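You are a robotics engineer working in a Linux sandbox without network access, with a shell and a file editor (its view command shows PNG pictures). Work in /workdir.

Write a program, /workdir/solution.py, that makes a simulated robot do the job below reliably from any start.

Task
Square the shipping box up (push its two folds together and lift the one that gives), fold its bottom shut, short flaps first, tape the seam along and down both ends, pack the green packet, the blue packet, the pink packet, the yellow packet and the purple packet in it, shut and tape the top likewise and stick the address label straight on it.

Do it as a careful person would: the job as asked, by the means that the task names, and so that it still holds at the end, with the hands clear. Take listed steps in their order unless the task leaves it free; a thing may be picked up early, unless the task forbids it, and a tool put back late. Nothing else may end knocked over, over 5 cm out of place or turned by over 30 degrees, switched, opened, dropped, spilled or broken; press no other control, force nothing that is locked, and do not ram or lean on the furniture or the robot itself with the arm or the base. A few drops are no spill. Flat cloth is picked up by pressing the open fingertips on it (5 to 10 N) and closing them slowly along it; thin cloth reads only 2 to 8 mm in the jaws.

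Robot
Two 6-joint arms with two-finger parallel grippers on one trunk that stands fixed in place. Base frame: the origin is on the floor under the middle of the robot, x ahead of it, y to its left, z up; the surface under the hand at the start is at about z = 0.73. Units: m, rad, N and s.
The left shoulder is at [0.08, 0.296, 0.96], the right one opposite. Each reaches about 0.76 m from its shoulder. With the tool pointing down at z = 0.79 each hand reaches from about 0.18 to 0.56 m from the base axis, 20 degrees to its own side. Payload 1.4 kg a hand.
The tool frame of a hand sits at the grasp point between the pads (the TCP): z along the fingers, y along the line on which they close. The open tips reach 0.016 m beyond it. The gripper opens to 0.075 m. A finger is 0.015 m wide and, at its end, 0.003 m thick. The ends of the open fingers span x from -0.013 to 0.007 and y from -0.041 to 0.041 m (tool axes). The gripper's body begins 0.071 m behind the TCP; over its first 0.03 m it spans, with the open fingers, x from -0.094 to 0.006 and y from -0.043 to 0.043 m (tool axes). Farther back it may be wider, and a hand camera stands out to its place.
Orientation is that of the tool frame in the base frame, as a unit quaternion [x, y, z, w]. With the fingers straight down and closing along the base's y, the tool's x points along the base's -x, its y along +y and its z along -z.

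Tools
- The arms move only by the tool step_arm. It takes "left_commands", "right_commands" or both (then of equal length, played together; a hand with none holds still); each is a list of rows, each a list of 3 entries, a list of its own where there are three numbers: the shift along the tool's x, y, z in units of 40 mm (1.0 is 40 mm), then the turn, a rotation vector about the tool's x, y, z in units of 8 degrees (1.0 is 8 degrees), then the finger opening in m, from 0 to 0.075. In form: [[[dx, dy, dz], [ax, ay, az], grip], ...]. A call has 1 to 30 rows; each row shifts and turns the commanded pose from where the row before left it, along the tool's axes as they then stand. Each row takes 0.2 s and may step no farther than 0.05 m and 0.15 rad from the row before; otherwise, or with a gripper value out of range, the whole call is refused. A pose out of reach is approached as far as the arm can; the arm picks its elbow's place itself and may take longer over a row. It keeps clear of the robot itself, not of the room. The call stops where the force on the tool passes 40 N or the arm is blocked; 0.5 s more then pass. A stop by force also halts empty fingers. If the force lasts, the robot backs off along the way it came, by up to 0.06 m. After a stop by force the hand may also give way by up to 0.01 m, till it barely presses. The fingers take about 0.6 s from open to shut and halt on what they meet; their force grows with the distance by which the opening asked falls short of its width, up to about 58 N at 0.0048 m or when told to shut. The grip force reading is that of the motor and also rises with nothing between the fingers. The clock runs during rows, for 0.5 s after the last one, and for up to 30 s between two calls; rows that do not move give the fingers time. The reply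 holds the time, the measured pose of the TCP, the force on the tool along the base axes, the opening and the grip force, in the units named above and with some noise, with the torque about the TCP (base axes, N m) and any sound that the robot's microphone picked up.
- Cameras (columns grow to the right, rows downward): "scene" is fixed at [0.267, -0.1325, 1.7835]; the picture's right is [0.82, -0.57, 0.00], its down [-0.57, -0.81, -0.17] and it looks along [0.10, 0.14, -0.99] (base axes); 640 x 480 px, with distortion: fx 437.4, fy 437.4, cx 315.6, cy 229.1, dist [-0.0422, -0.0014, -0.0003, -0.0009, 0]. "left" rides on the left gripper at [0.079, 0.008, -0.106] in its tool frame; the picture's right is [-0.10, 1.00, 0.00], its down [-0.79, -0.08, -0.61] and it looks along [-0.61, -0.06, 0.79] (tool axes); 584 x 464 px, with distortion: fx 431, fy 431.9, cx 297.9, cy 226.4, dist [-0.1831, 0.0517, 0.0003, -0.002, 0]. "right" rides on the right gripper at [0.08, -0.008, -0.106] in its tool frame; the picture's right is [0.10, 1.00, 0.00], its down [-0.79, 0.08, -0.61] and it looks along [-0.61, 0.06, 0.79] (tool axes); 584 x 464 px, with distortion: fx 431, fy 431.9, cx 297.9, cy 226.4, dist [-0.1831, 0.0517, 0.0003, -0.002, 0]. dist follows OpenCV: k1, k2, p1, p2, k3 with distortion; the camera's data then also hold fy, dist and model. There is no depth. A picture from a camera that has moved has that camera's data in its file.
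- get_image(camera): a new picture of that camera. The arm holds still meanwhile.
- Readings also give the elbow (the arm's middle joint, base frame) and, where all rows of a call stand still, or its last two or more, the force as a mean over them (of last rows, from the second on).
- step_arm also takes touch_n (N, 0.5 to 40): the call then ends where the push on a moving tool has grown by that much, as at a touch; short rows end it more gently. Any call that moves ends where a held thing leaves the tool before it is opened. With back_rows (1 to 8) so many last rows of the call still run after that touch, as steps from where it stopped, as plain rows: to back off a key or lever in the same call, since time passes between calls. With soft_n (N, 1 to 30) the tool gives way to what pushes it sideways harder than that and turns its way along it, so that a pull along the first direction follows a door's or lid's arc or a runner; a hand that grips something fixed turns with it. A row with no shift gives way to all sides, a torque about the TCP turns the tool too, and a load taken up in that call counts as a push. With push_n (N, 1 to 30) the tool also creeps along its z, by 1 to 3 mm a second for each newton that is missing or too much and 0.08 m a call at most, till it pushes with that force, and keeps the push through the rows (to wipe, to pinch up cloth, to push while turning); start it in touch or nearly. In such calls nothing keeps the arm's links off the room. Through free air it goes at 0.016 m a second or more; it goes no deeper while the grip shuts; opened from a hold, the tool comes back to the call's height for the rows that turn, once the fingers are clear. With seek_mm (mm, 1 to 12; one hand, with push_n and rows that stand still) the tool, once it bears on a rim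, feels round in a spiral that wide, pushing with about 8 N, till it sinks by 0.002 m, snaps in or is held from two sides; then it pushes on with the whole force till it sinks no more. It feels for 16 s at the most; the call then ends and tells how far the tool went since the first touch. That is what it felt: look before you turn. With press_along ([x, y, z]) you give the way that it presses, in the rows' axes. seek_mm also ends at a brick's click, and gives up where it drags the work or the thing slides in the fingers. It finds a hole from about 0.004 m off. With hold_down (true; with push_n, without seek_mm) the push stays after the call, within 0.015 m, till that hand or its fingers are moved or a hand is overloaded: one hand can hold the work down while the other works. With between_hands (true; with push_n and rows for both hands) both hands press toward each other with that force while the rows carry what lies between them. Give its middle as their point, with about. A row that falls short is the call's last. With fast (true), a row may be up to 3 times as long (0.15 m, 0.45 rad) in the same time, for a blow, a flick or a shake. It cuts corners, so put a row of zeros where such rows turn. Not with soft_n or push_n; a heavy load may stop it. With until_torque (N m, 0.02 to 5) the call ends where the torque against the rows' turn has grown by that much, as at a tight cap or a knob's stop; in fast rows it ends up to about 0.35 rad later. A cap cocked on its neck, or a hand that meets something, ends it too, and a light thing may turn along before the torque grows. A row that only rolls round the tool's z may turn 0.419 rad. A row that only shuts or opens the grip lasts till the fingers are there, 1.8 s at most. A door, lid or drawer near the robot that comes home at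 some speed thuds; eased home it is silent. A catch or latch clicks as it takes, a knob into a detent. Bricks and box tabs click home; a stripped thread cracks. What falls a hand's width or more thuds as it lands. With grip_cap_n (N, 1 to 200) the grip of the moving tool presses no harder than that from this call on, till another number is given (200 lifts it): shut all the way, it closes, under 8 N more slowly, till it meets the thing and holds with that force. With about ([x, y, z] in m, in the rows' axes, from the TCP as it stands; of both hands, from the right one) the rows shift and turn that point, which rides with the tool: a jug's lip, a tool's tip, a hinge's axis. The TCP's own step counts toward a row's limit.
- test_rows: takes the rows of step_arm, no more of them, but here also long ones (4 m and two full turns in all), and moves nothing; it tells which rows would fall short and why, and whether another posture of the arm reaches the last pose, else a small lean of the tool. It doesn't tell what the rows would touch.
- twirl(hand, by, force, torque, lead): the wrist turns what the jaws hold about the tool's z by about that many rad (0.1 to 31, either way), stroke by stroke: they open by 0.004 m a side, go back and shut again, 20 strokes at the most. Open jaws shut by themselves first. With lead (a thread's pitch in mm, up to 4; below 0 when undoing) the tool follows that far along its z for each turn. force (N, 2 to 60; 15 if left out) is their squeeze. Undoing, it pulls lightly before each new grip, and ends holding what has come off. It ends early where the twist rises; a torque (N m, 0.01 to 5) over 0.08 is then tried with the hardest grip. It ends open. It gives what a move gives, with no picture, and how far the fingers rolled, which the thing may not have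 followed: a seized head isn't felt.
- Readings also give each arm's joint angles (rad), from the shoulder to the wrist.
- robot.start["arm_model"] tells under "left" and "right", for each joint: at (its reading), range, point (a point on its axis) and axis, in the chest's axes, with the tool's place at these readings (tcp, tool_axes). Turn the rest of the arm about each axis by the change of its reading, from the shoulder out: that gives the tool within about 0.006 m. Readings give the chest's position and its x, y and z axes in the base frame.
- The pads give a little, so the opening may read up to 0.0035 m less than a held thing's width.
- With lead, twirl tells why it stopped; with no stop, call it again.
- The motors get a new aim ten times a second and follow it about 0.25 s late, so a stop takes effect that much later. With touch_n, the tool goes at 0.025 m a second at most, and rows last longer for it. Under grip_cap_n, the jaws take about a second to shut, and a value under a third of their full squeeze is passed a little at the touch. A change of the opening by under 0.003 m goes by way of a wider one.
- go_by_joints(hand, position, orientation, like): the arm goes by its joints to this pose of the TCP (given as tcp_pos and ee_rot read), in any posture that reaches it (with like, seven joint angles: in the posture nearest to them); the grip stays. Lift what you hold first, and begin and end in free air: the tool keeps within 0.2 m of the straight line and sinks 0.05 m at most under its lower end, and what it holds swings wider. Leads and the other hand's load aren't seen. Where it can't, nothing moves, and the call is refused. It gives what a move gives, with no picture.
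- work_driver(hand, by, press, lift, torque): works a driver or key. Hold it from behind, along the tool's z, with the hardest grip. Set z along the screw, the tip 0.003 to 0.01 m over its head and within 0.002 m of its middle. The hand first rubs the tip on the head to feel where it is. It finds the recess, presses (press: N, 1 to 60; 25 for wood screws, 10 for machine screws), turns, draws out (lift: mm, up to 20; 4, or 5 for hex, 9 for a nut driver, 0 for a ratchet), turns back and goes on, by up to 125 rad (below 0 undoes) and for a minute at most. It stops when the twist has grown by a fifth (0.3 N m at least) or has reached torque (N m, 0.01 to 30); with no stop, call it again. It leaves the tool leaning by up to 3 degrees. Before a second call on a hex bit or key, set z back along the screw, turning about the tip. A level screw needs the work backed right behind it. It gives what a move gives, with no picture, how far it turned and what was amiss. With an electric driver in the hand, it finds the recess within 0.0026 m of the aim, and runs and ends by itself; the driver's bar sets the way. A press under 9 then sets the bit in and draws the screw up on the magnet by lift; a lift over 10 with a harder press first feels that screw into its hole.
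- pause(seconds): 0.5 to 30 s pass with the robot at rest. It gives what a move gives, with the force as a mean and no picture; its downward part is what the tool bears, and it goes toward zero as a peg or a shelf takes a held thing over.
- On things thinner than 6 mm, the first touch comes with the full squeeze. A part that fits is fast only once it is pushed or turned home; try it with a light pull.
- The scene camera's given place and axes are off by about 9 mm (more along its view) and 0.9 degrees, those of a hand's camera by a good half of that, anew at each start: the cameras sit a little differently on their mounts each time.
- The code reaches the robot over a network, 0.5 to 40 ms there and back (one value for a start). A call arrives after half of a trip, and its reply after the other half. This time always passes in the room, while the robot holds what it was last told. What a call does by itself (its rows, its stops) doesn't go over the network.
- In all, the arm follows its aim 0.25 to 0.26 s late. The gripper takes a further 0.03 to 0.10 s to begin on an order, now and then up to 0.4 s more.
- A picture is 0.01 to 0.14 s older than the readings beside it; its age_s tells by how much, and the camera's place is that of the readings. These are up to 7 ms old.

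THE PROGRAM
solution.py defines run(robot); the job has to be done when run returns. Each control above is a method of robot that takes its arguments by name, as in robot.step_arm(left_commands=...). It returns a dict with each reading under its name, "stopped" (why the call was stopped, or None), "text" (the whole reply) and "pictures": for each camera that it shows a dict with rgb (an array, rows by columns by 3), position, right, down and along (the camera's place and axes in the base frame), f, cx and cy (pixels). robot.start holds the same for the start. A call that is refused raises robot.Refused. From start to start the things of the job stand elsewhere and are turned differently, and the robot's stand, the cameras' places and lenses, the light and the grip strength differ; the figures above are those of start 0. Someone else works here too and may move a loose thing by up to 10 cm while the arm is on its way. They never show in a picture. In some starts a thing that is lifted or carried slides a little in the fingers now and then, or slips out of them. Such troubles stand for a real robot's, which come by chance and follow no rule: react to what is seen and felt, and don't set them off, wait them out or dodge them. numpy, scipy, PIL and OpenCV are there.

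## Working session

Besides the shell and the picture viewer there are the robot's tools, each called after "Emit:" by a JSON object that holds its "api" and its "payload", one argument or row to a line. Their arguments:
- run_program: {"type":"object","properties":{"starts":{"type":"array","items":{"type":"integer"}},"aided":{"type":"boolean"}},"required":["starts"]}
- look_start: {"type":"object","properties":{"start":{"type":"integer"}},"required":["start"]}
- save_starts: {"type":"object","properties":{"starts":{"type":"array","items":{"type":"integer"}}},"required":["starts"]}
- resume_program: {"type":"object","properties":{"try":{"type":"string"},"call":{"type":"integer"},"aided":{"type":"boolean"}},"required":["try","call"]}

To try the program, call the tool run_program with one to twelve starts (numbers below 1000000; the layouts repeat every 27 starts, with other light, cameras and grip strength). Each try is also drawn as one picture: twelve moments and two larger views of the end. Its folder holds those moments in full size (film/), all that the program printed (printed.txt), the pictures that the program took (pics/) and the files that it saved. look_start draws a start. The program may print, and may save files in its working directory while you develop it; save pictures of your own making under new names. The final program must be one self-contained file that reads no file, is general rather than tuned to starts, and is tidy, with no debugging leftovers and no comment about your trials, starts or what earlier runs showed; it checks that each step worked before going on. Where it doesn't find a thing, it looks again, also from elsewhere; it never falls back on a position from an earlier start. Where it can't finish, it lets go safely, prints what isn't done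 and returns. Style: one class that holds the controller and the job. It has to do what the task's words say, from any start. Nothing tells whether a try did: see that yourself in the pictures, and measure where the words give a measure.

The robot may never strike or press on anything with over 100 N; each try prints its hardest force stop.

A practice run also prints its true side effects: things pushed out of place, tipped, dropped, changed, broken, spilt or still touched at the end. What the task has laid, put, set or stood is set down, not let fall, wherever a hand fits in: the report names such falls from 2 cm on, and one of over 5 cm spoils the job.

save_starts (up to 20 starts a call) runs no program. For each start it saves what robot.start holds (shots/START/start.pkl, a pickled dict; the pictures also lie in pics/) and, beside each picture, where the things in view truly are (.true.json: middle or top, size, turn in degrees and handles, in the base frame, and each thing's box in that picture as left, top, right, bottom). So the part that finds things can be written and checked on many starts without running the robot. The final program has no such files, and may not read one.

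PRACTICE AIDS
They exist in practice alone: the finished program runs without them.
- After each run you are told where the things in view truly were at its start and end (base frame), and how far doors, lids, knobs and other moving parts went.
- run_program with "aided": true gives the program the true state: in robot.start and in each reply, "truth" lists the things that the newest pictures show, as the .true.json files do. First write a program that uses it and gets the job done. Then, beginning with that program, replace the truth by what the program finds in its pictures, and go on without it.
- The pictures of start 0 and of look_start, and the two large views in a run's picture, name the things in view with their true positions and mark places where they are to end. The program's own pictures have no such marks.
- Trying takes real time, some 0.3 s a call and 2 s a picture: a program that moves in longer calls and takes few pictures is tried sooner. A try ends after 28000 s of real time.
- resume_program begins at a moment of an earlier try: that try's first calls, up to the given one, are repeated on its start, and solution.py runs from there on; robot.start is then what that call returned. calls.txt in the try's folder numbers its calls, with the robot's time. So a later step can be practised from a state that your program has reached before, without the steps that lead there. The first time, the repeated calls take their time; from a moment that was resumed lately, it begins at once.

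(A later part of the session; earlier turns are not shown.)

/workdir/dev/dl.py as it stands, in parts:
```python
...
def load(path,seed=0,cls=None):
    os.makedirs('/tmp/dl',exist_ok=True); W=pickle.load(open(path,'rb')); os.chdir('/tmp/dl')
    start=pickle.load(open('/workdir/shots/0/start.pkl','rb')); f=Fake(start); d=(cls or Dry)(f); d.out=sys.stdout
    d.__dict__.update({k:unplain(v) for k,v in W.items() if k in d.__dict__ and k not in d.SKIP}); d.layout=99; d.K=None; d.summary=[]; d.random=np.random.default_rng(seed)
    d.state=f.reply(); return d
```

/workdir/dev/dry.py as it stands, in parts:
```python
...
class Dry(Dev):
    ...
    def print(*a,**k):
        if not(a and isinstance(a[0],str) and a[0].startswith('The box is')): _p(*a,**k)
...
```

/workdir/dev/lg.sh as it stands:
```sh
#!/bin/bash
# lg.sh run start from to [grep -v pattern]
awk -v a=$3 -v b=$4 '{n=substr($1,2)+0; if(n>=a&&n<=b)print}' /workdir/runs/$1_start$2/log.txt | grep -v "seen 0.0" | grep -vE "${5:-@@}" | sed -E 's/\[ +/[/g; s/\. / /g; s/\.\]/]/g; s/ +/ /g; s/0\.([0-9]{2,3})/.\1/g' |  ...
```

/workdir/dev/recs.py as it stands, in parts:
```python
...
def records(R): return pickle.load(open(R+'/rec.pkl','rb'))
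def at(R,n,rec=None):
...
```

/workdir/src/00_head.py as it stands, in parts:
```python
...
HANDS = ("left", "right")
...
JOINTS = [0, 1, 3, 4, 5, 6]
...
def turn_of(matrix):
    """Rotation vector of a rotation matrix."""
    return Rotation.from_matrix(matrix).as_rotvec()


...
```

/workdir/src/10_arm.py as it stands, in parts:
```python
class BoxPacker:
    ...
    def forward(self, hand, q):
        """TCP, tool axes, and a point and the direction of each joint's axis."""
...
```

```bash
cd /workdir && W=200 bash dev/lg.sh 055 17 112 136 "@@" | grep -v "tape_seam.*|l.*g2[12].[0-9]/5[0-9] $" ; W=200 bash dev/lg.sh 055 17 236 250; echo; W=200 bash dev/lg.sh 055 10 112 160
```

```text
#112 see gun 2 .01 SURE merit 2.44 seen .95 off [2 -2 0] err [-2 -3 -0] -0
#112 see box 1 .01 no merit 2.31 seen .13 off [-4 12 0] err [-1 -3 0] rot[0 0 0] skew 90/92
#113 take_gun 308.0 |l [.419 .627 .754] e[-2 -1 -1] 0.1d F[0 -0 -1] g50.1/0 
#113 T box [.398 .106 .866] d[-3 16 -0] rot[-0 -0 -4] skew 92 90 90 90 90
#114 take_gun 309.8 |l [.419 .628 .754] e[-2 -1 -1] 0.1d F[0 -0 -1] g21.8/57 
#114 T box [.398 .106 .866] d[-3 16 -0] rot[-0 -0 -4] skew 92 90 90 90 90
#115 take_gun 311.7 |l [.42 .626 .81 ] e[0 -3 -4] 0.7d F[-0 0 1] g21.8/57 
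#115 T box [.398 .106 .866] d[-3 15 -0] rot[-0 -0 -4] skew 92 90 90 90 90 gun slip [-1 3 -2]
#116 travel 321.0 |l [.255 .224 1.246] e[-1 -3 1] 1.2d F[0 1 -0] g21.8/57 
#117 travel 324.3 |l [.246 -.003 1.064] e[3 1 3] 1.0d F[1 -2 -1] g21.8/57 
#118 T box [.398 .106 .866] d[-3 15 -0] rot[-0 -0 -4] skew 92 90 90 90 90 gun slip [-1 -0 4] roller [-133 -3 -53]
#119 T box [.398 .106 .866] d[-3 15 -0] rot[-0 -0 -4] skew 92 90 90 90 90 gun slip [-1 3 3] roller [-126 -3 -51]
#120 T box [.398 .106 .866] d[-3 15 -0] rot[-0 -0 -4] skew 92 90 90 90 90 gun slip [-1 3 4] roller [-126 -1 -44]
#121 T box [.398 .106 .866] d[-3 15 -0] rot[-0 -0 -4] skew 92 90 90 90 90 gun slip [-0 2 4] roller [-126 -1 -38]
#122 T box [.398 .106 .866] d[-3 15 -0] rot[-0 -0 -4] skew 92 90 90 90 90 gun slip [-1 3 3] roller [-126 -0 -31]
#123 T box [.398 .106 .866] d[-3 15 -0] rot[-0 -0 -4] skew 92 90 90 90 90 gun slip [-1 3 3] roller [-126 -0 -21]
#124 T box [.398 .106 .866] d[-3 15 -0] rot[-0 -0 -4] skew 92 90 90 90 90 gun slip [-2 2 3] roller [-126 -0 -15]
#125 T box [.398 .106 .866] d[-3 15 -0] rot[-0 -0 -4] skew 92 90 90 90 90 gun slip [-1 0 3] roller [-130 -2 -16]
#126 T box [.398 .106 .866] d[-3 15 -0] rot[-0 -0 -4] skew 92 90 90 90 90 gun slip [-1 -2 3] roller [-127 -4 18]
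#127 T box [.398 .106 .866] d[-3 15 -0] rot[-0 -0 -4] skew 92 90 90 90 90 gun slip [-1 -1 3] roller [-99 -3 14]
#128 T box [.398 .106 .866] d[-3 15 -0] rot[-0 -0 -4] skew 92 90 90 90 90 gun slip [-1 -2 3] roller [-98 -5 17]
#129 T box [.398 .106 .866] d[-3 15 -0] rot[-0 -0 -4] skew 92 90 90 90 90 gun slip [-3 -2 2] roller [-101 -1 11]
#130 T box [.398 .106 .866] d[-3 15 -0] rot[-0 -0 -4] skew 92 90 90 90 90 gun slip [-2 -2 3] roller [-97 -2 12]
#131 T box [.398 .106 .866] d[-3 15 -0] rot[-0 -0 -4] skew 92 90 90 90 90 gun slip [-3 -2 3] roller [-90 -1 12]
#132 T box [.398 .106 .866] d[-3 15 -0] rot[-0 -0 -4] skew 92 90 90 90 90 gun slip [-3 -2 3] roller [-84 -1 12]
#133 T box [.398 .106 .866] d[-3 15 -0] rot[-0 -0 -4] skew 92 90 90 90 90 gun slip [-3 -2 3] roller [-77 -0 12]
#134 T box [.398 .106 .866] d[-3 15 -0] rot[-0 -0 -4] skew 92 90 90 90 90 gun slip [-3 -1 2] roller [-69 -0 11]
#134 SETBACK the tape doesn't take tape_seam < seal
#135 recover 342.8 |l [.32 .038 1.137] e[2 -1 9] 2.3d F[1 -1 -2] g21.8/57 |r [.45 .119 .94 ] e[4 7 9] 2.7d F[-0 -1 -2] g63.4/0 
#135 T box [.398 .106 .866] d[-3 15 -0] rot[-0 -0 -4] skew 92 90 90 86 84 gun slip [-2 -1 3]
#136 recover 343.9 |l [.306 .061 1.157] e[-1 0 5] 1.6d F[-1 1 -1] g21.8/57 
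#136 T box [.398 .106 .866] d[-3 15 -0] rot[-0 -0 -4] skew 92 90 90 84 82 gun slip [-0 -2 3]
#236 fold_long 536.6 |l [.441 .173 .928] e[-2 -1 1] 0.2d F[0 -0 -6] g0.4/43 |r [.461 .131 .933] e[-3 6 3] 1.8d F[-1 -1 -6] g0.0/43 
#236 T box [.392 .105 .866] d[2 -0 -0] rot[0 0 -1] skew 88 90 90 90 90
#236 bend left 87
#236 bend right 86
#237 fold_long 537.5 |l [.441 .173 .928] e[-2 -1 1] 0.2d F[0 -0 -6] g0.4/43 |r [.461 .131 .933] e[-3 6 3] 1.8d F[-1 -1 -6] g0.0/44 
#237 T box [.392 .105 .866] d[2 -0 -0] rot[0 0 -1] skew 88 90 90 90 90
#237 bend left 87
#237 bend right 86
#238 fold_long 540.7 |r [.434 .13 .932] e[-2 2 2] 1.1d F[0 -0 -11] g55.1/0 
#238 T box [.392 .105 .866] d[2 -0 -0] rot[0 0 -1] skew 88 90 90 90 90
#239 fold_long 542.6 |l [.435 .192 .948] e[-1 0 1] 0.0d F[0 -0 0] g0.4/43 
#239 T box [.392 .105 .866] d[2 -1 -0] rot[-0 -0 -1] skew 88 90 90 90 90
#239 APPROACH take_gun gun left 1.50 
#240 travel 547.4 |l [.42 .625 .826] e[-2 -0 1] 0.2d F[0 -0 -1] g49.8/0 
#242 see gun 2 .01 SURE merit 2.36 seen .96 off [-3 -2 0] err [-2 -2 -0] 0
#243 take_gun 550.6 |l [.416 .623 .755] e[-3 -1 0] 0.2d F[0 -0 -1] g49.8/0 
#243 T box [.392 .105 .866] d[2 -1 -0] rot[-0 -0 -1] skew 88 90 90 90 90
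#244 take_gun 552.3 |l [.416 .623 .754] e[-3 -0 -1] 0.2d F[0 -0 -1] g21.9/58 
#244 T box [.392 .105 .866] d[2 -1 -0] rot[-0 -0 -1] skew 88 90 90 90 90
#245 take_gun 554.2 |l [.416 .625 .814] e[-1 -0 0] 0.2d F[-0 0 0] g21.9/57 
#245 T box [.392 .105 .866] d[2 -1 -0] rot[-0 -0 -1] skew 88 90 90 90 90 gun slip [-1 2 -2]
#246 travel 564.1 |l [.469 .212 1.462] e[4 0 -18] 5.0d F[4 -1 5] g21.9/57 stopped in row 30 (left hand): the arm was blocked; the commanded pose is now the measured one stopped in row 30 (left hand): 
#246 SETBACK stopped in row 30 (left hand): the arm was blocked; the commanded pose is now the measured one send < swing < travel < tape_seam < seal
#247 recover 566.1 |l [.473 .211 1.455] e[5 -1 -7] 1.2d F[-1 1 -0] g21.9/57 |r [.444 .155 1.006] e[8 21 69] 13.9d F[2 1 -12] g63.2/0 stopped in row 5 (left hand): the arm was blocked; the commanded po
#247 T box [.392 .105 .866] d[2 -1 -0] rot[-0 -0 -1] skew 88 90 90 90 90 gun slip [-7 -3 -0]
#248 recover 567.1 |l [.433 .22 1.493] e[-16 5 23] 5.8d F[-0 -1 -4] g21.9/57 
#248 T box [.392 .105 .866] d[2 -1 -0] rot[-0 -0 -1] skew 88 90 90 90 90 gun slip [-6 -3 0]
#249 recover 568.3 |r [.441 .134 1.038] e[-0 1 -0] 0.2d F[-1 -2 1] g63.2/0 
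#249 T box [.392 .105 .866] d[2 -1 -0] rot[-0 -0 -1] skew 88 90 90 90 90 gun slip [-6 -3 1]
#250 travel 569.1 |l [.432 .217 1.485] e[-17 2 16] 3.0d F[3 -1 -0] g21.9/57 

#112 fold_long 314.3 |l [.471 .147 .932] e[3 2 2] 1.5d F[-1 -1 -6] g0.3/39 |r [.477 .099 .932] e[-4 3 1] 1.0d F[-0 0 -6] g0.0/39 
#112 T box [.405 .086 .866] d[-1 6 -0] rot[0 -0 2] skew 90 90 90 90 90
#112 bend left 86
#112 bend right 87
#113 fold_long 317.5 |r [.452 0.1 .93 ] e[-2 -0 -1] 0.7d F[-0 -0 -11] g55.0/0 
#113 T box [.405 .086 .866] d[-1 6 -0] rot[0 0 2] skew 90 90 90 90 90
#114 fold_long 319.4 |l [.47 .16 .955] e[-1 -1 2] 0.7d F[-1 1 0] g0.3/39 
#114 T box [.405 .086 .866] d[-1 6 -0] rot[0 -0 2] skew 90 90 90 90 90
#114 APPROACH take_gun gun left 1.50 
#115 travel 324.0 |l [.463 .64 .83 ] e[2 3 6] 1.2d F[-0 -0 -1] g50.1/0 
#117 see gun 2 .01 SURE merit 2.27 seen .95 off [1 -3 0] err [2 -3 0] 0
#117 see box 1 .01 SURE merit 2.36 seen .43 off [-0 4 0] err [0 -2 0] rot[-0 0 -0] skew 90/90
#118 take_gun 327.1 |l [.46 .633 .757] e[-2 -0 2] 0.4d F[1 -0 -1] g50.1/0 
#118 T box [.405 .086 .866] d[-1 6 -0] rot[0 -0 2] skew 90 90 90 90 90
#119 take_gun 328.8 |l [.461 .634 .755] e[-1 0 -0] 0.3d F[0 -0 -1] g21.8/51 
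#119 T box [.405 .086 .866] d[-1 6 -0] rot[0 -0 2] skew 90 90 90 90 90
#120 take_gun 330.7 |l [.46 .632 .812] e[-1 -2 -2] 0.6d F[-0 0 1] g21.8/51 
#120 T box [.405 .086 .866] d[-1 6 -0] rot[0 -0 2] skew 90 90 90 90 90 gun slip [-3 2 -2]
#121 travel 340.0 |l [.322 .13 1.131] e[1 2 3] 0.8d F[-0 -0 -0] g21.8/51 
#122 travel 343.8 |l [.245 -.011 1.034] e[-5 6 -27] 5.9d F[2 -3 3] g21.8/51 stopped in row 14 (left hand): the arm was blocked; the commanded pose is now the measured one stopped in row 14 (left hand)
#122 SETBACK stopped in row 14 (left hand): the arm was blocked; the commanded pose is now the measured one send < swing < travel < tape_seam < seal
#123 recover 345.3 |l [.25 -.015 1.056] e[5 -5 22] 5.2d F[-2 2 -3] g21.8/51 |r [.464 .127 1.01 ] e[8 19 69] 13.6d F[2 1 -12] g63.3/0 
#123 T box [.409 .09 .866] d[3 10 -0] rot[0 0 4] skew 91 89 88 53 53 gun slip [-4 3 2]
#124 recover 346.4 |l [.237 .007 1.088] e[5 -3 28] 7.3d F[-1 2 -4] g21.8/51 
#124 T box [.409 .09 .866] d[3 10 -0] rot[0 0 4] skew 91 89 88 53 53 gun slip [-3 3 2]
#125 recover 347.6 |r [.461 0.1 1.048] e[8 11 70] 14.4d F[2 3 -15] g63.3/0 
#125 T box [.409 .09 .866] d[3 10 -0] rot[0 0 4] skew 91 89 88 53 53 gun slip [-3 3 2]
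#126 travel 349.1 |l [.233 .011 1.069] e[0 1 9] 2.0d F[2 -3 -2] g21.8/51 
#127 travel 353.2 |r [.29 -.396 1.022] e[19 -2 -53] 13.7d F[-14 -5 -7] g63.3/0 
#128 travel 360.7 |l [.514 .28 1.082] e[2 1 3] 1.1d F[-0 -0 -1] g21.8/51 
#129 travel 366.6 |l [.46 .637 .831] e[-0 3 7] 1.0d F[1 -0 -1] g21.8/51 
#130 lay_gun 368.2 |l [.458 .636 .772] e[-2 2 2] 0.6d F[1 -0 -1] g21.8/51 
#130 T gun slip [-1 1 -1]
#131 lay_gun 369.7 |l [.459 .635 .757] e[-2 1 5] 0.4d F[1 -0 -1] g21.8/51 
#131 T gun slip [-1 2 -0]
#132 lay_gun 370.6 |l [.459 .635 .754] e[-2 1 1] 0.3d F[0 -0 -1] g21.8/51 
#133 lay_gun 372.1 |l [.458 .636 .754] e[-3 1 -0] 0.5d F[1 -0 -1] g49.8/0 
#134 lay_gun 373.6 |l [.46 .634 .819] e[-2 -1 -5] 0.4d F[-1 -0 1] g49.8/0 
#135 travel 377.7 |l [.242 .399 1.063] e[-2 -1 -0] 0.4d F[1 0 -1] g49.8/0 
#136 see box 1 .01 SURE merit 2.07 seen 1.00 off [2 10 0] err [-2 0 0] rot[-0 -0 0] skew 90/91
#136 T box [.409 .09 .866] d[2 -0 -0] rot[0 0 -0] skew 91 89 88 53 53
#136 APPROACH fold_long box right .59 [.07 5.28 42 55.63 18.02] left .79 [134.21 -38.89 51.11 33.29 28.83 -27.16 35.38 -28.3 ]
#137 travel 389.0 |r [.508 .079 1.069] e[6 10 75] 14.4d F[2 3 -16] g0.1/39 
#138 travel 391.2 |l [.427 .19 .997] e[-1 -1 -1] 0.3d F[-0 0 0] g0.0/36 
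#139 see box 1 .01 SURE merit 2.06 seen .87 off [0 0 0] err [-1 1 0] rot[-0 0 1] skew 90/91
#140 fold_long 395.2 |l [.452 .159 .979] e[10 -11 2] 3.3d F[-0 -0 0] g0.0/36 |r [.456 .126 1.038] e[-32 36 63] 14.1d F[0 1 -14] g0.1/40 
#140 T box [.409 .09 .866] d[2 -0 -0] rot[0 -0 -0] skew 91 89 88 54 53
#140 bend left 52
#140 bend right 41
#141 fold_long 397.7 |l [.463 .155 .931] e[3 -1 1] 1.5d F[-0 0 -5] g0.0/36 |r [.476 .126 .972] e[1 17 42] 7.2d F[2 1 -13] g0.1/39 
#141 T box [.407 .093 .866] d[-0 2 -0] rot[0 0 0] skew 91 90 90 90 54
#141 bend left 87
#141 bend right 62
#141 SETBACK the long flaps don't shut fold_long < seal
#142 recover 399.3 |l [.464 .15 .942] e[0 -5 10] 2.2d F[0 1 -2] g19.7/0 |r [.48 .142 1.058] e[4 17 85] 14.9d F[2 2 -12] g20.1/0 
#142 T box [.408 .091 .866] d[1 1 -0] rot[0 -0 -0] skew 91 90 90 89 53
#143 recover 400.4 |l [.464 .172 .974] e[-1 -1 5] 1.2d F[-0 -0 -2] g19.9/0 
#143 T box [.409 .094 .866] d[2 4 -0] rot[0 0 1] skew 89 89 88 58 53
#144 recover 401.5 |r [.478 .111 1.086] e[3 6 79] 14.8d F[2 3 -15] g20.1/0 
#144 T box [.409 .094 .866] d[2 4 -0] rot[0 0 1] skew 89 89 88 58 53
#145 travel 405.5 |l [.244 .399 1.063] e[-0 -1 1] 0.2d F[0 1 -1] g19.9/0 
#146 travel 409.3 |r [.29 -.397 1.024] e[19 -2 -51] 13.6d F[-14 -5 -8] g20.1/0 
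#147 see box 1 .01 SURE merit 2.17 seen 1.00 off [13 38 0] err [-1 -0 0] rot[0 -0 0] skew 90/89
#147 T box [.421 .128 .866] d[1 0 -0] rot[-0 0 -0] skew 89 89 88 53 53
#147 APPROACH fold_long box right .72 [.07 46.5 43.44 72.95 11.61] left .79 [105.81 -11.32 59.18 49.34 1.35 -15.48 27.92 1.73]
#148 travel 421.1 |r [.512 .099 1.074] e[3 11 80] 14.4d F[3 3 -16] g0.1/39 
#149 travel 423.6 |l [.458 .23 .999] e[-0 6 3] 1.7d F[0 -1 -0] g0.1/39 
#150 see box 1 .01 SURE merit 2.18 seen .86 off [1 -0 0] err [-0 -1 0] rot[-0 0 -0] skew 90/89
#151 fold_long 427.6 |l [.469 .189 .974] e[1 -13 -2] 1.8d F[0 -1 -0] g0.1/39 |r [.47 .149 1.042] e[-29 38 68] 14.3d F[1 2 -13] g0.1/39 
#151 T box [.421 .128 .866] d[2 -0 -0] rot[0 -0 -0] skew 89 89 88 55 53
#151 bend left 53
#151 bend right 39
#152 fold_long 429.3 |l [.481 .18 .929] e[1 -4 1] 1.8d F[-0 1 -4] g0.1/39 |r [.487 .148 .97 ] e[-2 15 39] 5.9d F[3 3 -12] g0.1/39 
#152 T box [.421 .128 .866] d[2 -0 -0] rot[0 -0 -0] skew 89 90 90 90 53
#152 bend left 87
#152 bend right 63
#152 SETBACK the long flaps don't shut fold_long < seal
#153 recover 430.8 |l [.484 .175 .941] e[3 -5 11] 2.5d F[-1 1 -2] g19.7/0 |r [.49 .164 1.062] e[2 17 93] 14.9d F[3 3 -12] g19.7/0 
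#153 T box [.421 .131 .866] d[1 3 -0] rot[0 -0 -1] skew 90 90 90 90 52
#154 recover 432.1 |l [.479 .198 .972] e[-1 -2 8] 0.9d F[0 1 -1] g19.8/0 
#154 T box [.421 .132 .866] d[1 3 -0] rot[0 -0 -1] skew 89 89 88 59 52
#155 recover 433.3 |r [.482 .136 1.092] e[1 7 87] 14.9d F[3 4 -14] g19.7/0 
#155 T box [.421 .132 .866] d[1 3 -0] rot[0 -0 -1] skew 89 89 88 59 52
#156 recover 461.6 |l [.48 .197 .974] e[1 -1 2] 0.3d F[-0 0 0] g28.0/0 |r [.469 .124 1.17 ] e[-13 -11 78] 14.1d F[7 9 -15] g27.8/0 
#156 T box [.421 .132 .866] d[1 3 -0] rot[0 -0 -1] skew 89 89 88 59 52
#157 recover 462.7 |r [.458 .096 1.202] e[-16 -18 80] 15.0d F[8 11 -17] g27.8/0 
#157 T box [.421 .132 .866] d[1 3 -0] rot[0 -0 -1] skew 89 89 88 59 52
#158 recover 481.1 |l [.479 .196 .976] e[-0 -1 2] 0.5d F[-0 0 -0] g36.3/0 |r [.431 .063 1.269] e[-27 -33 67] 14.3d F[15 22 -15] g36.1/0 
#158 T box [.42 .132 .866] d[1 3 -0] rot[0 -0 -1] skew 90 89 88 59 52
#159 recover 482.2 |r [.419 .034 1.293] e[-31 -39 66] 15.3d F[18 26 -17] g36.1/0 
#159 T box [.42 .132 .866] d[1 3 -0] rot[0 -0 -1] skew 90 89 88 59 52
#160 travel 488.4 |l [.243 .399 1.064] e[-1 -1 1] 0.4d F[1 1 -1] g36.0/0 
```

```bash
cd /workdir && cat > /tmp/a.py <<'EOF'
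exec(open('dev/recs.py').read())
for R,ns in (('runs/055_start10',range(120,125)),('runs/055_start17',[115,116,117,118,245,246,247,280,281]),('runs/055_start22',range(112,118))):
    rec=records(R)
    for n in ns:
        r=[x for x in rec if x['n']==n][0]; s=r['snap']
        if 'left_joint angles' not in r['reply']: continue
        q=np.array(r['reply']['left_joint angles'])
        print(R[-7:],n,r['name'],len(r['kw'].get('left_commands',[])),'q',q,'aim-q',s['aim']['left']-q[JOINTS],'F',np.round(r['reply']['left_ft_force'],0),r['reply']['stopped'] and r['reply']['text'][:0])
d=at('runs/055_start10',122); print(d.low,d.high)
print([x for x in records('runs/055_start10') if x['n']==122][0]['reply']['text'])
EOF
python3 /tmp/a.py
```

```text
start10 120 step_arm 7 q [-0.761  1.096  0.     0.831  1.105  1.471  1.817] aim-q [ 0.004 -0.047 -0.031 -0.015 -0.041  0.001] F [-3. -4. -6.] None
start10 121 step_arm 30 q [ 0.433 -0.527  0.     1.984  0.478  1.229 -0.051] aim-q [-0.004 -0.016 -0.007 -0.078 -0.032  0.007] F [ 2. -0. -4.] None
start10 122 step_arm 14 q [ 1.049 -0.496  0.     2.519 -0.311  1.552  0.028] aim-q [-0.013 -0.019 -0.024 -0.198  0.003  0.019] F [ 0.  0. -2.] 
start10 123 step_arm 5 q [ 1.045 -0.504  0.     2.517 -0.391  1.557  0.023] aim-q [ 0.004 -0.011 -0.025 -0.02  -0.006  0.011] F [-0. -2. -6.] None
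start10 124 step_arm 3 q [ 1.031 -0.658  0.     2.487 -0.243  1.539  0.021] aim-q [ 0.005 -0.003 -0.052  0.022 -0.004  0.003] F [-1. -1. -7.] None
start17 115 step_arm 7 q [-0.841  0.939  0.     1.148  0.99   1.471  1.772] aim-q [ 0.    -0.048 -0.029 -0.012 -0.051 -0.002] F [ 2.  3. -7.] None
start17 116 step_arm 30 q [ 0.119 -1.248  0.     2.527 -0.211  1.464  0.819] aim-q [ 0.005 -0.004 -0.015 -0.101  0.031  0.021] F [-1.  2. -3.] None
start17 117 step_arm 14 q [ 0.965 -0.578  0.     2.552 -0.344  1.485  0.037] aim-q [ 0.011 -0.007 -0.042 -0.097  0.007 -0.002] F [-0.  4. -2.] None
start17 118 step_arm 3 q [ 0.904 -0.567  0.     2.548 -0.347  1.421  0.021] aim-q [-0.006 -0.007 -0.042 -0.099 -0.014  0.004] F [-4.  2. -5.] None
start17 245 step_arm 7 q [-0.846  0.913  0.     1.18   0.977  1.47   1.759] aim-q [-0.003 -0.039 -0.028 -0.012 -0.058 -0.006] F [ 7.  7. -5.] None
start17 246 step_arm 30 q [0.096 0.035 0.    0.887 0.363 1.531 1.309] aim-q [ 0.007 -0.04  -0.022 -0.197  0.032  0.079] F [ 0. -1. -1.] 
start17 247 step_arm 5 q [0.096 0.035 0.    0.909 0.354 1.525 1.293] aim-q [-0.    -0.023 -0.044 -0.098  0.019  0.057] F [-1. -0. -2.] 
start17 280 step_arm 7 q [-0.852  0.925  0.     1.169  0.983  1.478  1.747] aim-q [-0.002 -0.046 -0.028 -0.009 -0.047 -0.009] F [ 1. -0. -7.] None
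start17 281 step_arm 30 q [ 0.449 -0.028  0.     1.552  0.08   1.829  1.667] aim-q [ 0.004 -0.05  -0.024 -0.229  0.011  0.083] F [ 2. -1. -3.] 
start22 112 step_arm 6 q [-0.873  0.937  0.     1.159  1.065  1.449  1.794] aim-q [ 0.003 -0.043 -0.025 -0.016 -0.049 -0.007] F [ 6.  7. -6.] None
start22 113 step_arm 30 q [ 0.307 -0.014  0.     1.267  0.258  1.4    1.218] aim-q [ 0.007 -0.034 -0.044 -0.129  0.007  0.032] F [-0. -0. -6.] None
start22 114 step_arm 30 q [ 1.147 -0.744  0.     2.396 -0.033  1.234  0.019] aim-q [-0.016 -0.012 -0.02  -0.146 -0.012  0.009] F [-0. -2.  0.] None
start22 115 step_arm 5 q [ 0.915 -0.71   0.     2.606 -0.129  1.454  0.03 ] aim-q [-0.003 -0.002 -0.02  -0.141  0.003  0.012] F [-1.  1.  0.] None
start22 116 step_arm 3 q [ 0.838 -0.691  0.     2.606 -0.136  1.374  0.017] aim-q [-0.005 -0.008 -0.039 -0.139 -0.013 -0.001] F [-3.  0. -6.] None
start22 117 step_arm 4 q [ 0.827 -0.689  0.     2.606 -0.161  1.457 -0.091] aim-q [-0.013 -0.011 -0.042 -0.138 -0.011 -0.005] F [-3.  1. -6.] None
[-2.583 -1.536  0.4   -1.536  0.035 -2.059] [3.019 2.059 3.054 1.536 3.107 2.059]
clock: 343.8
left_tcp_pos: [0.2424, -0.0253, 1.0616]
left_ee_rot: [0.375, 0.656, -0.342, 0.559]
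left_ft_force: [0.2, 0.0, -1.8]
left_moment: [-0.18, -0.15, -0.04]
left_finger_gap: 0.0218
left_finger_force: 51.2
left_joint angles: [1.049, -0.496, 0.0, 2.519, -0.311, 1.552, 0.028]
left_elbow: [0.0089, 0.3893, 1.1916]
right_tcp_pos: [0.4725, 0.0908, 0.9406]
right_ee_rot: [-0.585, 0.698, 0.268, 0.313]
right_ft_force: [-0.5, -1.2, 1.4]
right_moment: [0.08, 0.01, -0.01]
right_finger_gap: 0.055
right_finger_force: 0.1
right_joint angles: [0.641, 0.733, 0.0, 1.141, 0.579, 1.025, -0.553]
right_elbow: [0.2173, -0.1847, 1.1581]
left joints allow a turn about the tool's z of: [2.094, -1.92]
chest position: [-0.0, -0.0, 0.9599]
chest axes: [[1.0, 0.0, 0.0], [0.0, 1.0, 0.0], [0.0, 0.0, 1.0]]
stops so far: 1
stopped in row 14 (left hand): the arm was blocked; the commanded pose is now the measured one
```

```bash
cd /workdir && cat > /tmp/a.py <<'EOF'
exec(open('dev/recs.py').read())
d=at('runs/055_start10',122)
rows=[]
for R in sorted(glob.glob('runs/05[45]_start*')):
    rec=records(R); prev=None; dirty=set()
    for r in rec:
        rp=r['reply']; s=r['snap']
        if 'left_joint angles' not in rp or r['name']!='step_arm':
            if r['name']=='go_by_joints': dirty.discard(r['kw']['hand'])
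            continue
        d.base=s['base']
        for h in HANDS:
            if h+'_commands' not in r['kw']: continue
            q=np.array(rp[h+'_joint angles'])[JOINTS]; a=s['aim'][h]
            p,G=d.forward(h,q)[:2]; pa,Ga=d.forward(h,a)[:2]
            lag=pa-p; ang=np.linalg.norm(turn_of(Ga@G.T)); F=np.array(rp[h+'_ft_force'])
            st=rp['stopped'] or ''
            cm=r['kw'][h+'_commands']
            if ('blocked' in st and h in st): print(R[5:],r['n'],h,st[:22],'of',len(cm),'lag',(lag*1000).round(0),'%.0f ang %.2f'%(np.linalg.norm(lag)*1000,ang),'F',F,'hold',s['holding'][h],'push',s['push'][h][:3].round(0),'dirty' if h in dirty else '', 'last row',np.round(cm[-1][0],2),np.round(cm[-1][1],2))
            elif not st and h not in dirty and s['holding'][h]=='gun' and not s['push'][h].any(): rows.append((np.linalg.norm(lag)*1000,ang,np.linalg.norm(F),R[5:],r['n'],F,lag))
        if rp['stopped']: dirty|=set(HANDS)
rows.sort(key=lambda x:-x[0])
for x in rows[:14]: print('%.0f %.2f |F| %.1f'%x[:3],x[3:6],(x[6]*1000).round(0))
print(len(rows))
EOF
python3 /tmp/a.py
```

```text
054_start0 115 right stopped in row 9 (righ of 9 lag [  4. 112. 111.] 157 ang 0.53 F [ 0.  -1.  -0.1] hold None push [ 0. 27.  0.]  last row [-0.  0.  0.] [-0.  0. -0.]
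054_start0 142 right stopped in row 9 (righ of 9 lag [ 22. 106. 108.] 153 ang 0.53 F [ 0.3 -1.3 -0.2] hold None push [ 3. 27.  0.]  last row [0. 0. 0.] [ 0. -0.  0.]
055_start10 122 left stopped in row 14 (lef of 14 lag [ 7. -6. 66.] 67 ang 0.24 F [ 0.2  0.  -1.8] hold gun push [0. 0. 0.]  last row [0.64 0.3  0.16] [-0.44  0.33 -0.11]
055_start17 246 left stopped in row 30 (lef of 30 lag [-47.   6.  69.] 84 ang 0.27 F [ 0.  -0.9 -0.6] hold gun push [0. 0. 0.]  last row [ 0.15 -0.65 -0.27] [ 0.42  0.08 -0.  ]
055_start17 247 left stopped in row 5 (left of 5 lag [-32.   5.  50.] 60 ang 0.17 F [-1.  -0.2 -2.4] hold gun push [0. 0. 0.] dirty last row [0. 0. 0.] [-0.  0.  0.]
055_start17 281 left stopped in row 30 (lef of 30 lag [-29.  13.  93.] 99 ang 0.33 F [ 1.5 -0.6 -2.7] hold gun push [0. 0. 0.]  last row [-0. -0.  0.] [-0. -0.  0.]
055_start17 282 left stopped in row 5 (left of 5 lag [-17.   6.  68.] 71 ang 0.22 F [ 1.  -0.6 -1.2] hold gun push [0. 0. 0.] dirty last row [0. 0. 0.] [ 0.  0. -0.]
055_start5 81 right stopped in row 9 (righ of 9 lag [ -1. 100. 106.] 146 ang 0.49 F [-0.6 -1.1 -1.8] hold None push [ 1. 27.  0.]  last row [0. 0. 0.] [0. 0. 0.]
055_start5 97 right stopped in row 9 (righ of 9 lag [  1. 100. 106.] 146 ang 0.49 F [-0.1 -1.2 -0.6] hold None push [ 1. 27.  0.]  last row [0. 0. 0.] [0. 0. 0.]
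055_start5 113 right stopped in row 9 (righ of 9 lag [  3.  99. 107.] 146 ang 0.49 F [-1.2 -1.5 -0.2] hold None push [ 1. 27.  0.]  last row [0. 0. 0.] [0. 0. 0.]
055_start5 129 right stopped in row 9 (righ of 9 lag [  1.  97. 104.] 143 ang 0.48 F [-0.1 -0.8  0.4] hold None push [ 1. 27.  0.]  last row [0. 0. 0.] [0. 0. 0.]
055_start5 145 right stopped in row 9 (righ of 9 lag [  3.  99. 106.] 145 ang 0.49 F [-0.1 -2.  -0.7] hold None push [ 1. 27.  0.]  last row [0. 0. 0.] [0. 0. 0.]
055_start5 161 right stopped in row 9 (righ of 9 lag [  1.  97. 103.] 141 ang 0.47 F [-0.5 -1.  -1.3] hold None push [ 1. 27.  0.]  last row [0. 0. 0.] [0. 0. 0.]
70 0.21 |F| 6.4 ('055_start22', 113, array([-0.4, -0.1, -6.4])) [-26.   5.  65.]
63 0.22 |F| 9.7 ('055_start22', 125, array([-2.3, -2.8, -9. ])) [13.  0. 62.]
55 0.19 |F| 7.3 ('055_start22', 116, array([-3.3,  0. , -6.5])) [ 7. -9. 53.]
51 0.20 |F| 4.9 ('055_start22', 126, array([ 2.3, -2.3, -3.6])) [12.  0. 50.]
51 0.17 |F| 9.0 ('055_start22', 123, array([-4.9,  0.1, -7.6])) [ 7. -6. 50.]
51 0.16 |F| 7.1 ('055_start17', 325, array([-1.9,  0. , -6.8])) [ 2.  0. 51.]
51 0.16 |F| 9.0 ('054_start22', 123, array([ 0.2,  4.4, -7.9])) [  2. -10.  49.]
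50 0.16 |F| 8.3 ('055_start22', 124, array([-1.5,  1.3, -8.1])) [ 4. -6. 49.]
48 0.15 |F| 7.0 ('055_start0', 125, array([-2.2,  1.5, -6.5])) [ 5. -3. 48.]
48 0.15 |F| 7.9 ('055_start17', 327, array([-3.2,  0.7, -7.2])) [-1. -2. 48.]
47 0.15 |F| 7.9 ('055_start9', 138, array([-3.2,  1.2, -7.1])) [ 3. -5. 47.]
47 0.17 |F| 1.6 ('055_start22', 114, array([-0.4, -1.5,  0.4])) [ 3. -1. 47.]
47 0.15 |F| 7.8 ('054_start22', 128, array([-0.9, -1.9, -7.5])) [ 1.  1. 47.]
47 0.15 |F| 4.3 ('055_start17', 117, array([-0.3,  3.5, -2.5])) [-0. -7. 46.]
284
```

```bash
cd /workdir && cat > /tmp/a.py <<'EOF'
exec(open('dev/recs.py').read())
d=at('runs/055_start10',122)
rows=[]
for R in sorted(glob.glob('runs/05[2345]_start*')):
    try: rec=records(R)
    except Exception: continue
    prev=None; dirty=set(); last={}
    for r in rec:
        rp=r['reply']; s=r.get('snap')
        if not s: continue
        if 'left_joint angles' not in rp or r['name']!='step_arm':
            if r['name']=='go_by_joints': dirty.discard(r['kw']['hand'])
            continue
        d.base=s['base']
        for h in HANDS:
            q=np.array(rp[h+'_joint angles'])[JOINTS]; a=s['aim'][h]
            p,G=d.forward(h,q)[:2]; pa,Ga=d.forward(h,a)[:2]
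            lag=pa-p; ang=np.linalg.norm(turn_of(Ga@G.T)); F=np.array(rp[h+'_ft_force'])
            st=rp['stopped'] or ''
            if h+'_commands' in r['kw']:
                cm=r['kw'][h+'_commands']
                rows.append(dict(R=R[5:],n=r['n'],h=h,lag=np.linalg.norm(lag)*1000,ang=ang,F=np.linalg.norm(F),b='blocked' in st and h in st,st=bool(st),dirty=h in dirty,gun=s['holding'][h]=='gun',push=np.linalg.norm(s['push'][h][:3]),rows=len(cm),lag0=last.get(h,(0,0))[0],F0=last.get(h,(0,0))[1],dq=a-q,M=np.linalg.norm(rp[h+'_moment'])))
            last[h]=(np.linalg.norm(lag)*1000,np.linalg.norm(F))
        if rp['stopped']: dirty|=set(HANDS)
pickle.dump(rows,open('/tmp/rows.pkl','wb'))
ok=[r for r in rows if not r['st'] and not r['dirty']]
for lo,hi in((0,2),(2,3),(3,4),(4,5),(5,7),(7,10),(10,15),(15,20),(20,40)):
    x=sorted([r for r in ok if lo<=r['F']<hi],key=lambda r:-r['lag'])
    print(lo,hi,len(x),[('%.0f/%.2f'%(r['lag'],r['ang']),r['R'][-7:],r['n'],'G'*r['gun']) for r in x[:4]])
for r in rows:
    if r['b']: print(r['R'],r['n'],'lag0 %.0f F0 %.1f'%(r['lag0'],r['F0']),r['dq'])
EOF
python3 /tmp/a.py
```

```text
0 2 306 [('47/0.17', 'start22', 114, 'G'), ('45/0.16', 'start22', 115, 'G'), ('43/0.15', 'start22', 154, 'G'), ('40/0.14', 'start22', 155, 'G')]
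2 3 448 [('36/0.13', '_start9', 137, 'G'), ('32/0.12', 'start22', 295, 'G'), ('31/0.12', '_start9', 709, 'G'), ('31/0.11', 'start17', 128, 'G')]
3 4 459 [('41/0.14', '_start9', 124, 'G'), ('34/0.11', '_start0', 124, 'G'), ('34/0.12', 'start17', 116, 'G'), ('34/0.13', 'start22', 171, 'G')]
4 5 395 [('53/0.21', 'start14', 125, 'G'), ('51/0.20', 'start22', 126, 'G'), ('49/0.16', 'start17', 306, ''), ('49/0.16', 'start17', 307, '')]
5 7 448 [('70/0.21', 'start22', 113, 'G'), ('61/0.24', '_start9', 139, 'G'), ('60/0.25', 'start22', 173, 'G'), ('57/0.19', 'start22', 117, 'G')]
7 10 539 [('85/0.28', '_start5', 96, ''), ('85/0.27', '_start5', 160, ''), ('83/0.26', '_start0', 80, ''), ('77/0.24', 'start22', 359, '')]
10 15 280 [('90/0.28', 'start22', 386, ''), ('89/0.29', '_start0', 142, ''), ('88/0.28', 'start22', 189, ''), ('88/0.29', 'start22', 313, '')]
15 20 20 [('100/0.43', '_start0', 81, ''), ('85/0.29', 'start17', 180, ''), ('66/0.26', '_start0', 82, ''), ('61/0.22', 'start17', 72, '')]
20 40 18 [('137/0.48', 'start17', 72, ''), ('136/0.48', 'start22', 72, ''), ('136/0.45', '_start0', 81, ''), ('135/0.47', '_start9', 80, '')]
054_start0 115 lag0 84 F0 12.4 [ 0.078 -0.043 -0.087 -0.329 -0.249  0.092]
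054_start0 142 lag0 82 F0 13.1 [ 0.063 -0.038 -0.087 -0.346 -0.215  0.09 ]
055_start10 122 lag0 26 F0 4.4 [-0.013 -0.019 -0.024 -0.198  0.003  0.019]
055_start17 246 lag0 36 F0 10.8 [ 0.007 -0.04  -0.022 -0.197  0.032  0.079]
055_start17 247 lag0 84 F0 1.1 [-0.    -0.023 -0.044 -0.098  0.019  0.057]
055_start17 281 lag0 37 F0 7.1 [ 0.004 -0.05  -0.024 -0.229  0.011  0.083]
055_start17 282 lag0 99 F0 3.1 [ 0.002 -0.03  -0.043 -0.126 -0.002  0.061]
055_start5 81 lag0 87 F0 10.0 [ 0.065 -0.047 -0.074 -0.305 -0.203  0.079]
055_start5 97 lag0 85 F0 7.9 [ 0.062 -0.045 -0.073 -0.317 -0.202  0.076]
055_start5 113 lag0 87 F0 12.1 [ 0.059 -0.046 -0.075 -0.317 -0.192  0.078]
055_start5 129 lag0 86 F0 12.4 [ 0.06  -0.041 -0.074 -0.31  -0.186  0.077]
055_start5 145 lag0 87 F0 12.2 [ 0.06  -0.042 -0.075 -0.319 -0.187  0.075]
055_start5 161 lag0 85 F0 9.9 [ 0.06  -0.038 -0.076 -0.306 -0.186  0.073]
```

```bash
cd /workdir && cat > /tmp/b.py <<'EOF'
import pickle,numpy as np
rows=pickle.load(open('/tmp/rows.pkl','rb'))
ok=[r for r in rows if not r['st'] and not r['dirty'] and r['lag']>46]
ok.sort(key=lambda r:-(r['lag']-45)/r['F'])
for r in ok[:22]: print('%.0f %.2f F %.1f M %.2f'%(r['lag'],r['ang'],r['F'],r['M']),r['R'],r['n'],r['h'],r['rows'])
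EOF
python3 /tmp/b.py; W=200 bash dev/lg.sh 055 5 66 100 "see (green|blue|pink|yellow|purple|label)"
```

```text
85 0.28 F 7.9 M 0.28 055_start5 96 right 3
136 0.45 F 20.5 M 0.12 055_start0 81 right 9
83 0.26 F 8.9 M 0.15 055_start0 80 right 3
87 0.27 F 10.0 M 0.06 055_start5 80 right 3
137 0.48 F 22.6 M 0.29 054_start17 72 right 9
85 0.27 F 9.9 M 0.07 055_start5 160 right 3
129 0.45 F 20.9 M 0.34 055_start17 71 right 9
136 0.48 F 23.3 M 0.44 054_start22 72 right 9
70 0.21 F 6.4 M 0.41 055_start22 113 left 30
125 0.44 F 20.6 M 0.28 055_start22 71 right 9
128 0.44 F 21.8 M 0.20 055_start10 71 right 9
90 0.28 F 12.0 M 0.16 055_start22 386 right 14
134 0.48 F 24.4 M 0.45 054_start14 72 right 9
124 0.44 F 21.8 M 0.27 055_start9 71 right 9
87 0.28 F 12.1 M 0.12 055_start5 112 right 3
135 0.47 F 26.0 M 0.31 054_start9 80 right 9
88 0.28 F 12.6 M 0.11 055_start22 189 right 15
87 0.28 F 12.2 M 0.09 055_start5 144 right 3
86 0.27 F 12.4 M 0.11 055_start5 128 right 3
77 0.24 F 9.8 M 0.13 055_start22 359 right 13
89 0.29 F 13.7 M 0.13 055_start0 142 right 16
84 0.26 F 12.4 M 0.12 054_start0 114 right 3
#66 see box 1 .01 SURE merit 2.92 seen .42 off [-0 2 0] err [-0 1 -1] rot[-0 0 0] skew 2/2
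#67 slide_flat 144.1 |l [.336 .443 .76 ] e[-4 -1 -3] 0.6d F[0 -0 1] g0.0/41 |r [.333 .201 .764] e[-1 2 3] 0.7d F[-0 -0 -1] g0.1/39 
#67 T box [.37 .279 .737] d[4 -6 1] rot[0 -0 -1] skew 2 0 0 0 0
#68 slide_flat 145.3 |l [.335 .443 .755] e[-5 -1 1] 0.5d F[1 0 -6] g0.0/41 |r [.331 .199 .759] e[-3 -0 6] 0.2d F[1 1 -6] g0.1/39 
#68 T box [.37 .279 .737] d[4 -6 0] rot[-0 -0 -1] skew 2 0 0 0 0
#69 slide_flat 147.6 |l [.336 .449 .784] e[1 -2 -1] 1.0d F[-1 1 2] g0.0/41 |r [.333 .203 .777] e[2 -3 -6] 0.7d F[-1 -1 2] g0.1/40 
#69 T box [.37 .281 .737] d[4 -4 1] rot[0 -0 -0] skew 2 0 0 0 0
#70 see box 1 .01 SURE merit 2.87 seen .43 off [4 -4 0] err [-0 1 -1] rot[-0 0 0] skew 2/2
#71 travel 151.6 |l [.262 .404 1.074] e[1 2 2] 0.5d F[-1 -0 0] g0.0/41 
#72 travel 156.3 |r [.263 -.402 1.073] e[-1 -1 0] 0.1d F[0 0 -0] g0.1/39 
#73 see box 1 .01 SURE merit 2.86 seen 1.00 off [0 -2 0] err [0 -2 -1] rot[0 -0 0] skew 2/2
#73 T box [.37 .281 .737] d[-0 2 1] rot[-0 0 -0] skew 2 0 0 0 0 gr[104 -192 9] 1/0 bl[-14 -204 8] -12/0 pi[-110 -190 5] -66/0
#73 APPROACH open_box box left 1.50 right .73 
#74 travel 162.5 |l [.373 .504 .774] e[0 1 0] 0.4d F[-0 -0 -0] g0.0/41 
#75 travel 166.5 |r [.357 .054 .771] e[-2 -2 -1] 0.4d F[0 1 -1] g0.1/39 
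#76 see box 1 .01 SURE merit 2.95 seen .93 off [-0 -1 0] err [0 -3 -1] rot[-0 -0 0] skew 2/2
#77 pop_open 170.2 |l [.371 .503 .744] e[-2 0 -1] 0.3d F[-0 -0 -2] g0.0/40 |r [.353 .054 .744] e[-6 -2 0] 0.7d F[1 1 -3] g0.1/39 
#77 T box [.37 .281 .737] d[-0 2 0] rot[0 -0 -0] skew 2 0 0 0 0
#78 pop_open 172.7 |l [.373 .494 .745] e[0 -0 1] 0.6d F[-0 -5 -1] g0.0/41 |r [.361 .069 .753] e[3 4 3] 0.9d F[0 5 -1] g0.1/40 
#78 T box [.37 .282 .736] d[0 3 -0] rot[0 -0 -0] skew 2 0 0 0 0
#79 pop_open 174.1 |l [.373 .49 .771] e[1 -4 -3] 0.6d F[-1 -6 2] g0.0/40 |r [.359 .067 .774] e[1 2 -2] 0.3d F[-1 5 2] g0.1/39 
#79 T box [.37 .28 .758] d[-0 0 22] rot[1 9 -1] skew 2 0 0 0 0
#80 pop_open 175.2 |l [.374 .49 .774] e[1 -4 0] 0.9d F[-1 -11 1] g0.0/41 |r [.36 .069 .777] e[2 4 0] 0.8d F[-1 10 3] g0.1/39 
#80 T box [.37 .28 .761] d[1 0 24] rot[2 10 -1] skew 2 0 0 0 0
#81 pop_open 178.1 |l [.376 .495 .774] e[3 1 -0] 1.8d F[-0 -20 2] g0.0/41 |r [.357 .064 .773] e[-2 -1 -4] 1.4d F[-1 18 4] g0.1/40 stopped in row 9 (right hand): the arm was blocked; the commanded pose
#81 T box [.369 .281 .737] d[-1 1 1] rot[0 -0 -0] skew 2 0 0 0 0
#81 SETBACK stopped in row 9 (right hand): the arm was blocked; the commanded pose is now the measured one send < move < move_both < pop_open < open_box < square < stand_on_top
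#82 recover 179.8 |l [.373 .488 .778] e[-3 -7 4] 2.6d F[-0 1 -3] g20.1/0 |r [.361 .069 .777] e[4 5 4] 1.8d F[-0 -0 -2] g19.9/0 
#82 T box [.369 .281 .737] d[-1 1 0] rot[0 -0 -0] skew 2 0 0 0 0
#83 recover 180.9 |l [.371 .498 .818] e[-2 -8 2] 3.4d F[0 2 -2] g20.1/0 
#83 T box [.369 .281 .737] d[-1 1 1] rot[0 -0 -0] skew 2 0 0 0 0
#84 recover 182.1 |r [.351 .056 .817] e[3 3 3] 2.3d F[0 -0 -3] g19.9/0 
#84 T box [.369 .281 .737] d[-1 1 1] rot[0 -0 -0] skew 2 0 0 0 0
#85 travel 182.9 |l [.373 .508 .819] e[1 3 3] 0.3d F[0 -0 -1] g20.1/0 
#86 travel 183.6 |r [.344 .048 .81 ] e[-3 -5 -3] 1.1d F[1 1 -2] g19.9/0 
#87 travel 186.0 |l [.259 .402 1.069] e[-2 -1 -3] 0.1d F[-1 -0 1] g20.1/0 
#88 travel 189.8 |r [.264 -0.4 1.072] e[-0 -0 -1] 0.7d F[-1 1 1] g19.9/0 
#89 see box 1 .01 SURE merit 2.92 seen 1.00 off [-1 1 0] err [0 -1 -0] rot[-0 0 0] skew 2/2
#89 see box 1 .01 SURE merit 2.91 seen 1.00 off [3 1 0] err [0 -1 -0] rot[-0 0 0] skew 2/2
#89 see box 1 .01 SURE merit 2.73 seen 1.00 off [2 -11 -38] err [-1 -1 1] rot[-0 0 -0] skew 3/2
#89 see box 1 .01 SURE merit 2.68 seen 1.00 off [2 7 -59] err [-1 -1 2] rot[-0 0 -0] skew 4/2
#89 see box 1 .01 no merit .69 seen .97 off [-30 -13 2] err [-33 -34 79] rot[-0 0 -3] skew 75/2
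#89 see box 1 .01 no merit 1.32 seen 1.00 off [-23 -34 -7] err [-25 -35 69] rot[-0 0 0] skew 121/2
#89 see box 1 .01 no merit 1.02 seen 1.00 off [-22 25 -0] err [-25 -5 82] rot[-0 0 0] skew 90/2
#89 see gun 1 .01 no merit 1.44 seen .10 off [-4 -4 0] 
#89 T box [.369 .281 .737] d[-0 1 0] rot[0 -0 -0] skew 2 0 0 0 0 gr[105 -192 9] 1/0 bl[-13 -205 8] -12/0 pi[-109 -191 5] -66/0
#89 APPROACH open_box box left 1.50 right .77 
#90 travel 196.7 |l [.373 .505 .77 ] e[0 2 -3] 0.4d F[-0 -0 1] g0.1/41 
#91 travel 202.9 |r [.355 .056 .772] e[-2 -1 -0] 0.4d F[0 1 -0] g0.0/41 
#92 see box 1 .01 SURE merit 2.93 seen .93 off [-0 -2 0] err [-0 -3 -1] rot[-0 0 0] skew 2/2
#93 pop_open 207.8 |l [.371 .505 .744] e[-2 1 -1] 0.2d F[-0 -1 -3] g0.1/41 |r [.35 .054 .744] e[-7 -3 -1] 1.0d F[1 1 -3] g0.0/41 
#93 T box [.369 .281 .737] d[-0 1 1] rot[0 -0 -0] skew 2 0 0 0 0
#94 pop_open 210.2 |l [.372 .493 .745] e[-1 -1 1] 0.4d F[-0 -5 -0] g0.1/41 |r [.36 .069 .754] e[3 4 4] 0.9d F[0 5 -1] g0.0/41 
#94 T box [.369 .282 .737] d[0 2 0] rot[0 -0 -0] skew 2 0 0 0 0
#95 pop_open 211.6 |l [.371 .49 .774] e[-1 -5 -1] 1.1d F[-0 -6 2] g0.1/41 |r [.358 .068 .775] e[1 2 -1] 0.3d F[-1 5 2] g0.0/40 
#95 T box [.367 .279 .758] d[-2 -1 22] rot[4 1 -1] skew 10 0 0 0 0
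#96 pop_open 212.8 |l [.371 .487 .778] e[-1 -7 4] 1.8d F[0 -11 0] g0.1/41 |r [.358 .07 .778] e[0 5 2] 0.6d F[-0 10 2] g0.0/41 
#96 T box [.367 .279 .762] d[-2 -1 26] rot[7 -0 -1] skew 16 0 0 0 0
#97 pop_open 215.7 |l [.376 .495 .775] e[3 1 1] 1.7d F[-0 -20 2] g0.1/41 |r [.354 .065 .772] e[-4 -1 -3] 1.7d F[-0 18 4] g0.0/40 stopped in row 9 (right hand): the arm was blocked; the commanded pose 
#97 T box [.367 .283 .737] d[-2 3 1] rot[0 0 -1] skew 2 0 0 0 0
#97 SETBACK stopped in row 9 (right hand): the arm was blocked; the commanded pose is now the measured one send < move < move_both < pop_open < open_box < square < stand_on_top
#98 recover 217.4 |l [.372 .488 .779] e[-4 -7 4] 2.7d F[0 1 -2] g19.8/0 |r [.357 .069 .776] e[3 4 4] 1.8d F[0 -0 -2] g19.6/0 
#98 T box [.367 .283 .737] d[-2 3 1] rot[0 -0 -1] skew 2 0 0 0 0
#99 recover 218.6 |l [.369 .498 .821] e[-4 -8 3] 3.3d F[0 2 -2] g19.8/0 
#99 T box [.367 .283 .737] d[-2 3 1] rot[0 0 -1] skew 2 0 0 0 0
#100 recover 219.7 |r [.345 .057 .816] e[1 3 3] 2.0d F[-1 -1 -1] g19.6/0 
#100 T box [.367 .283 .737] d[-2 3 1] rot[0 0 -1] skew 2 0 0 0 0
```

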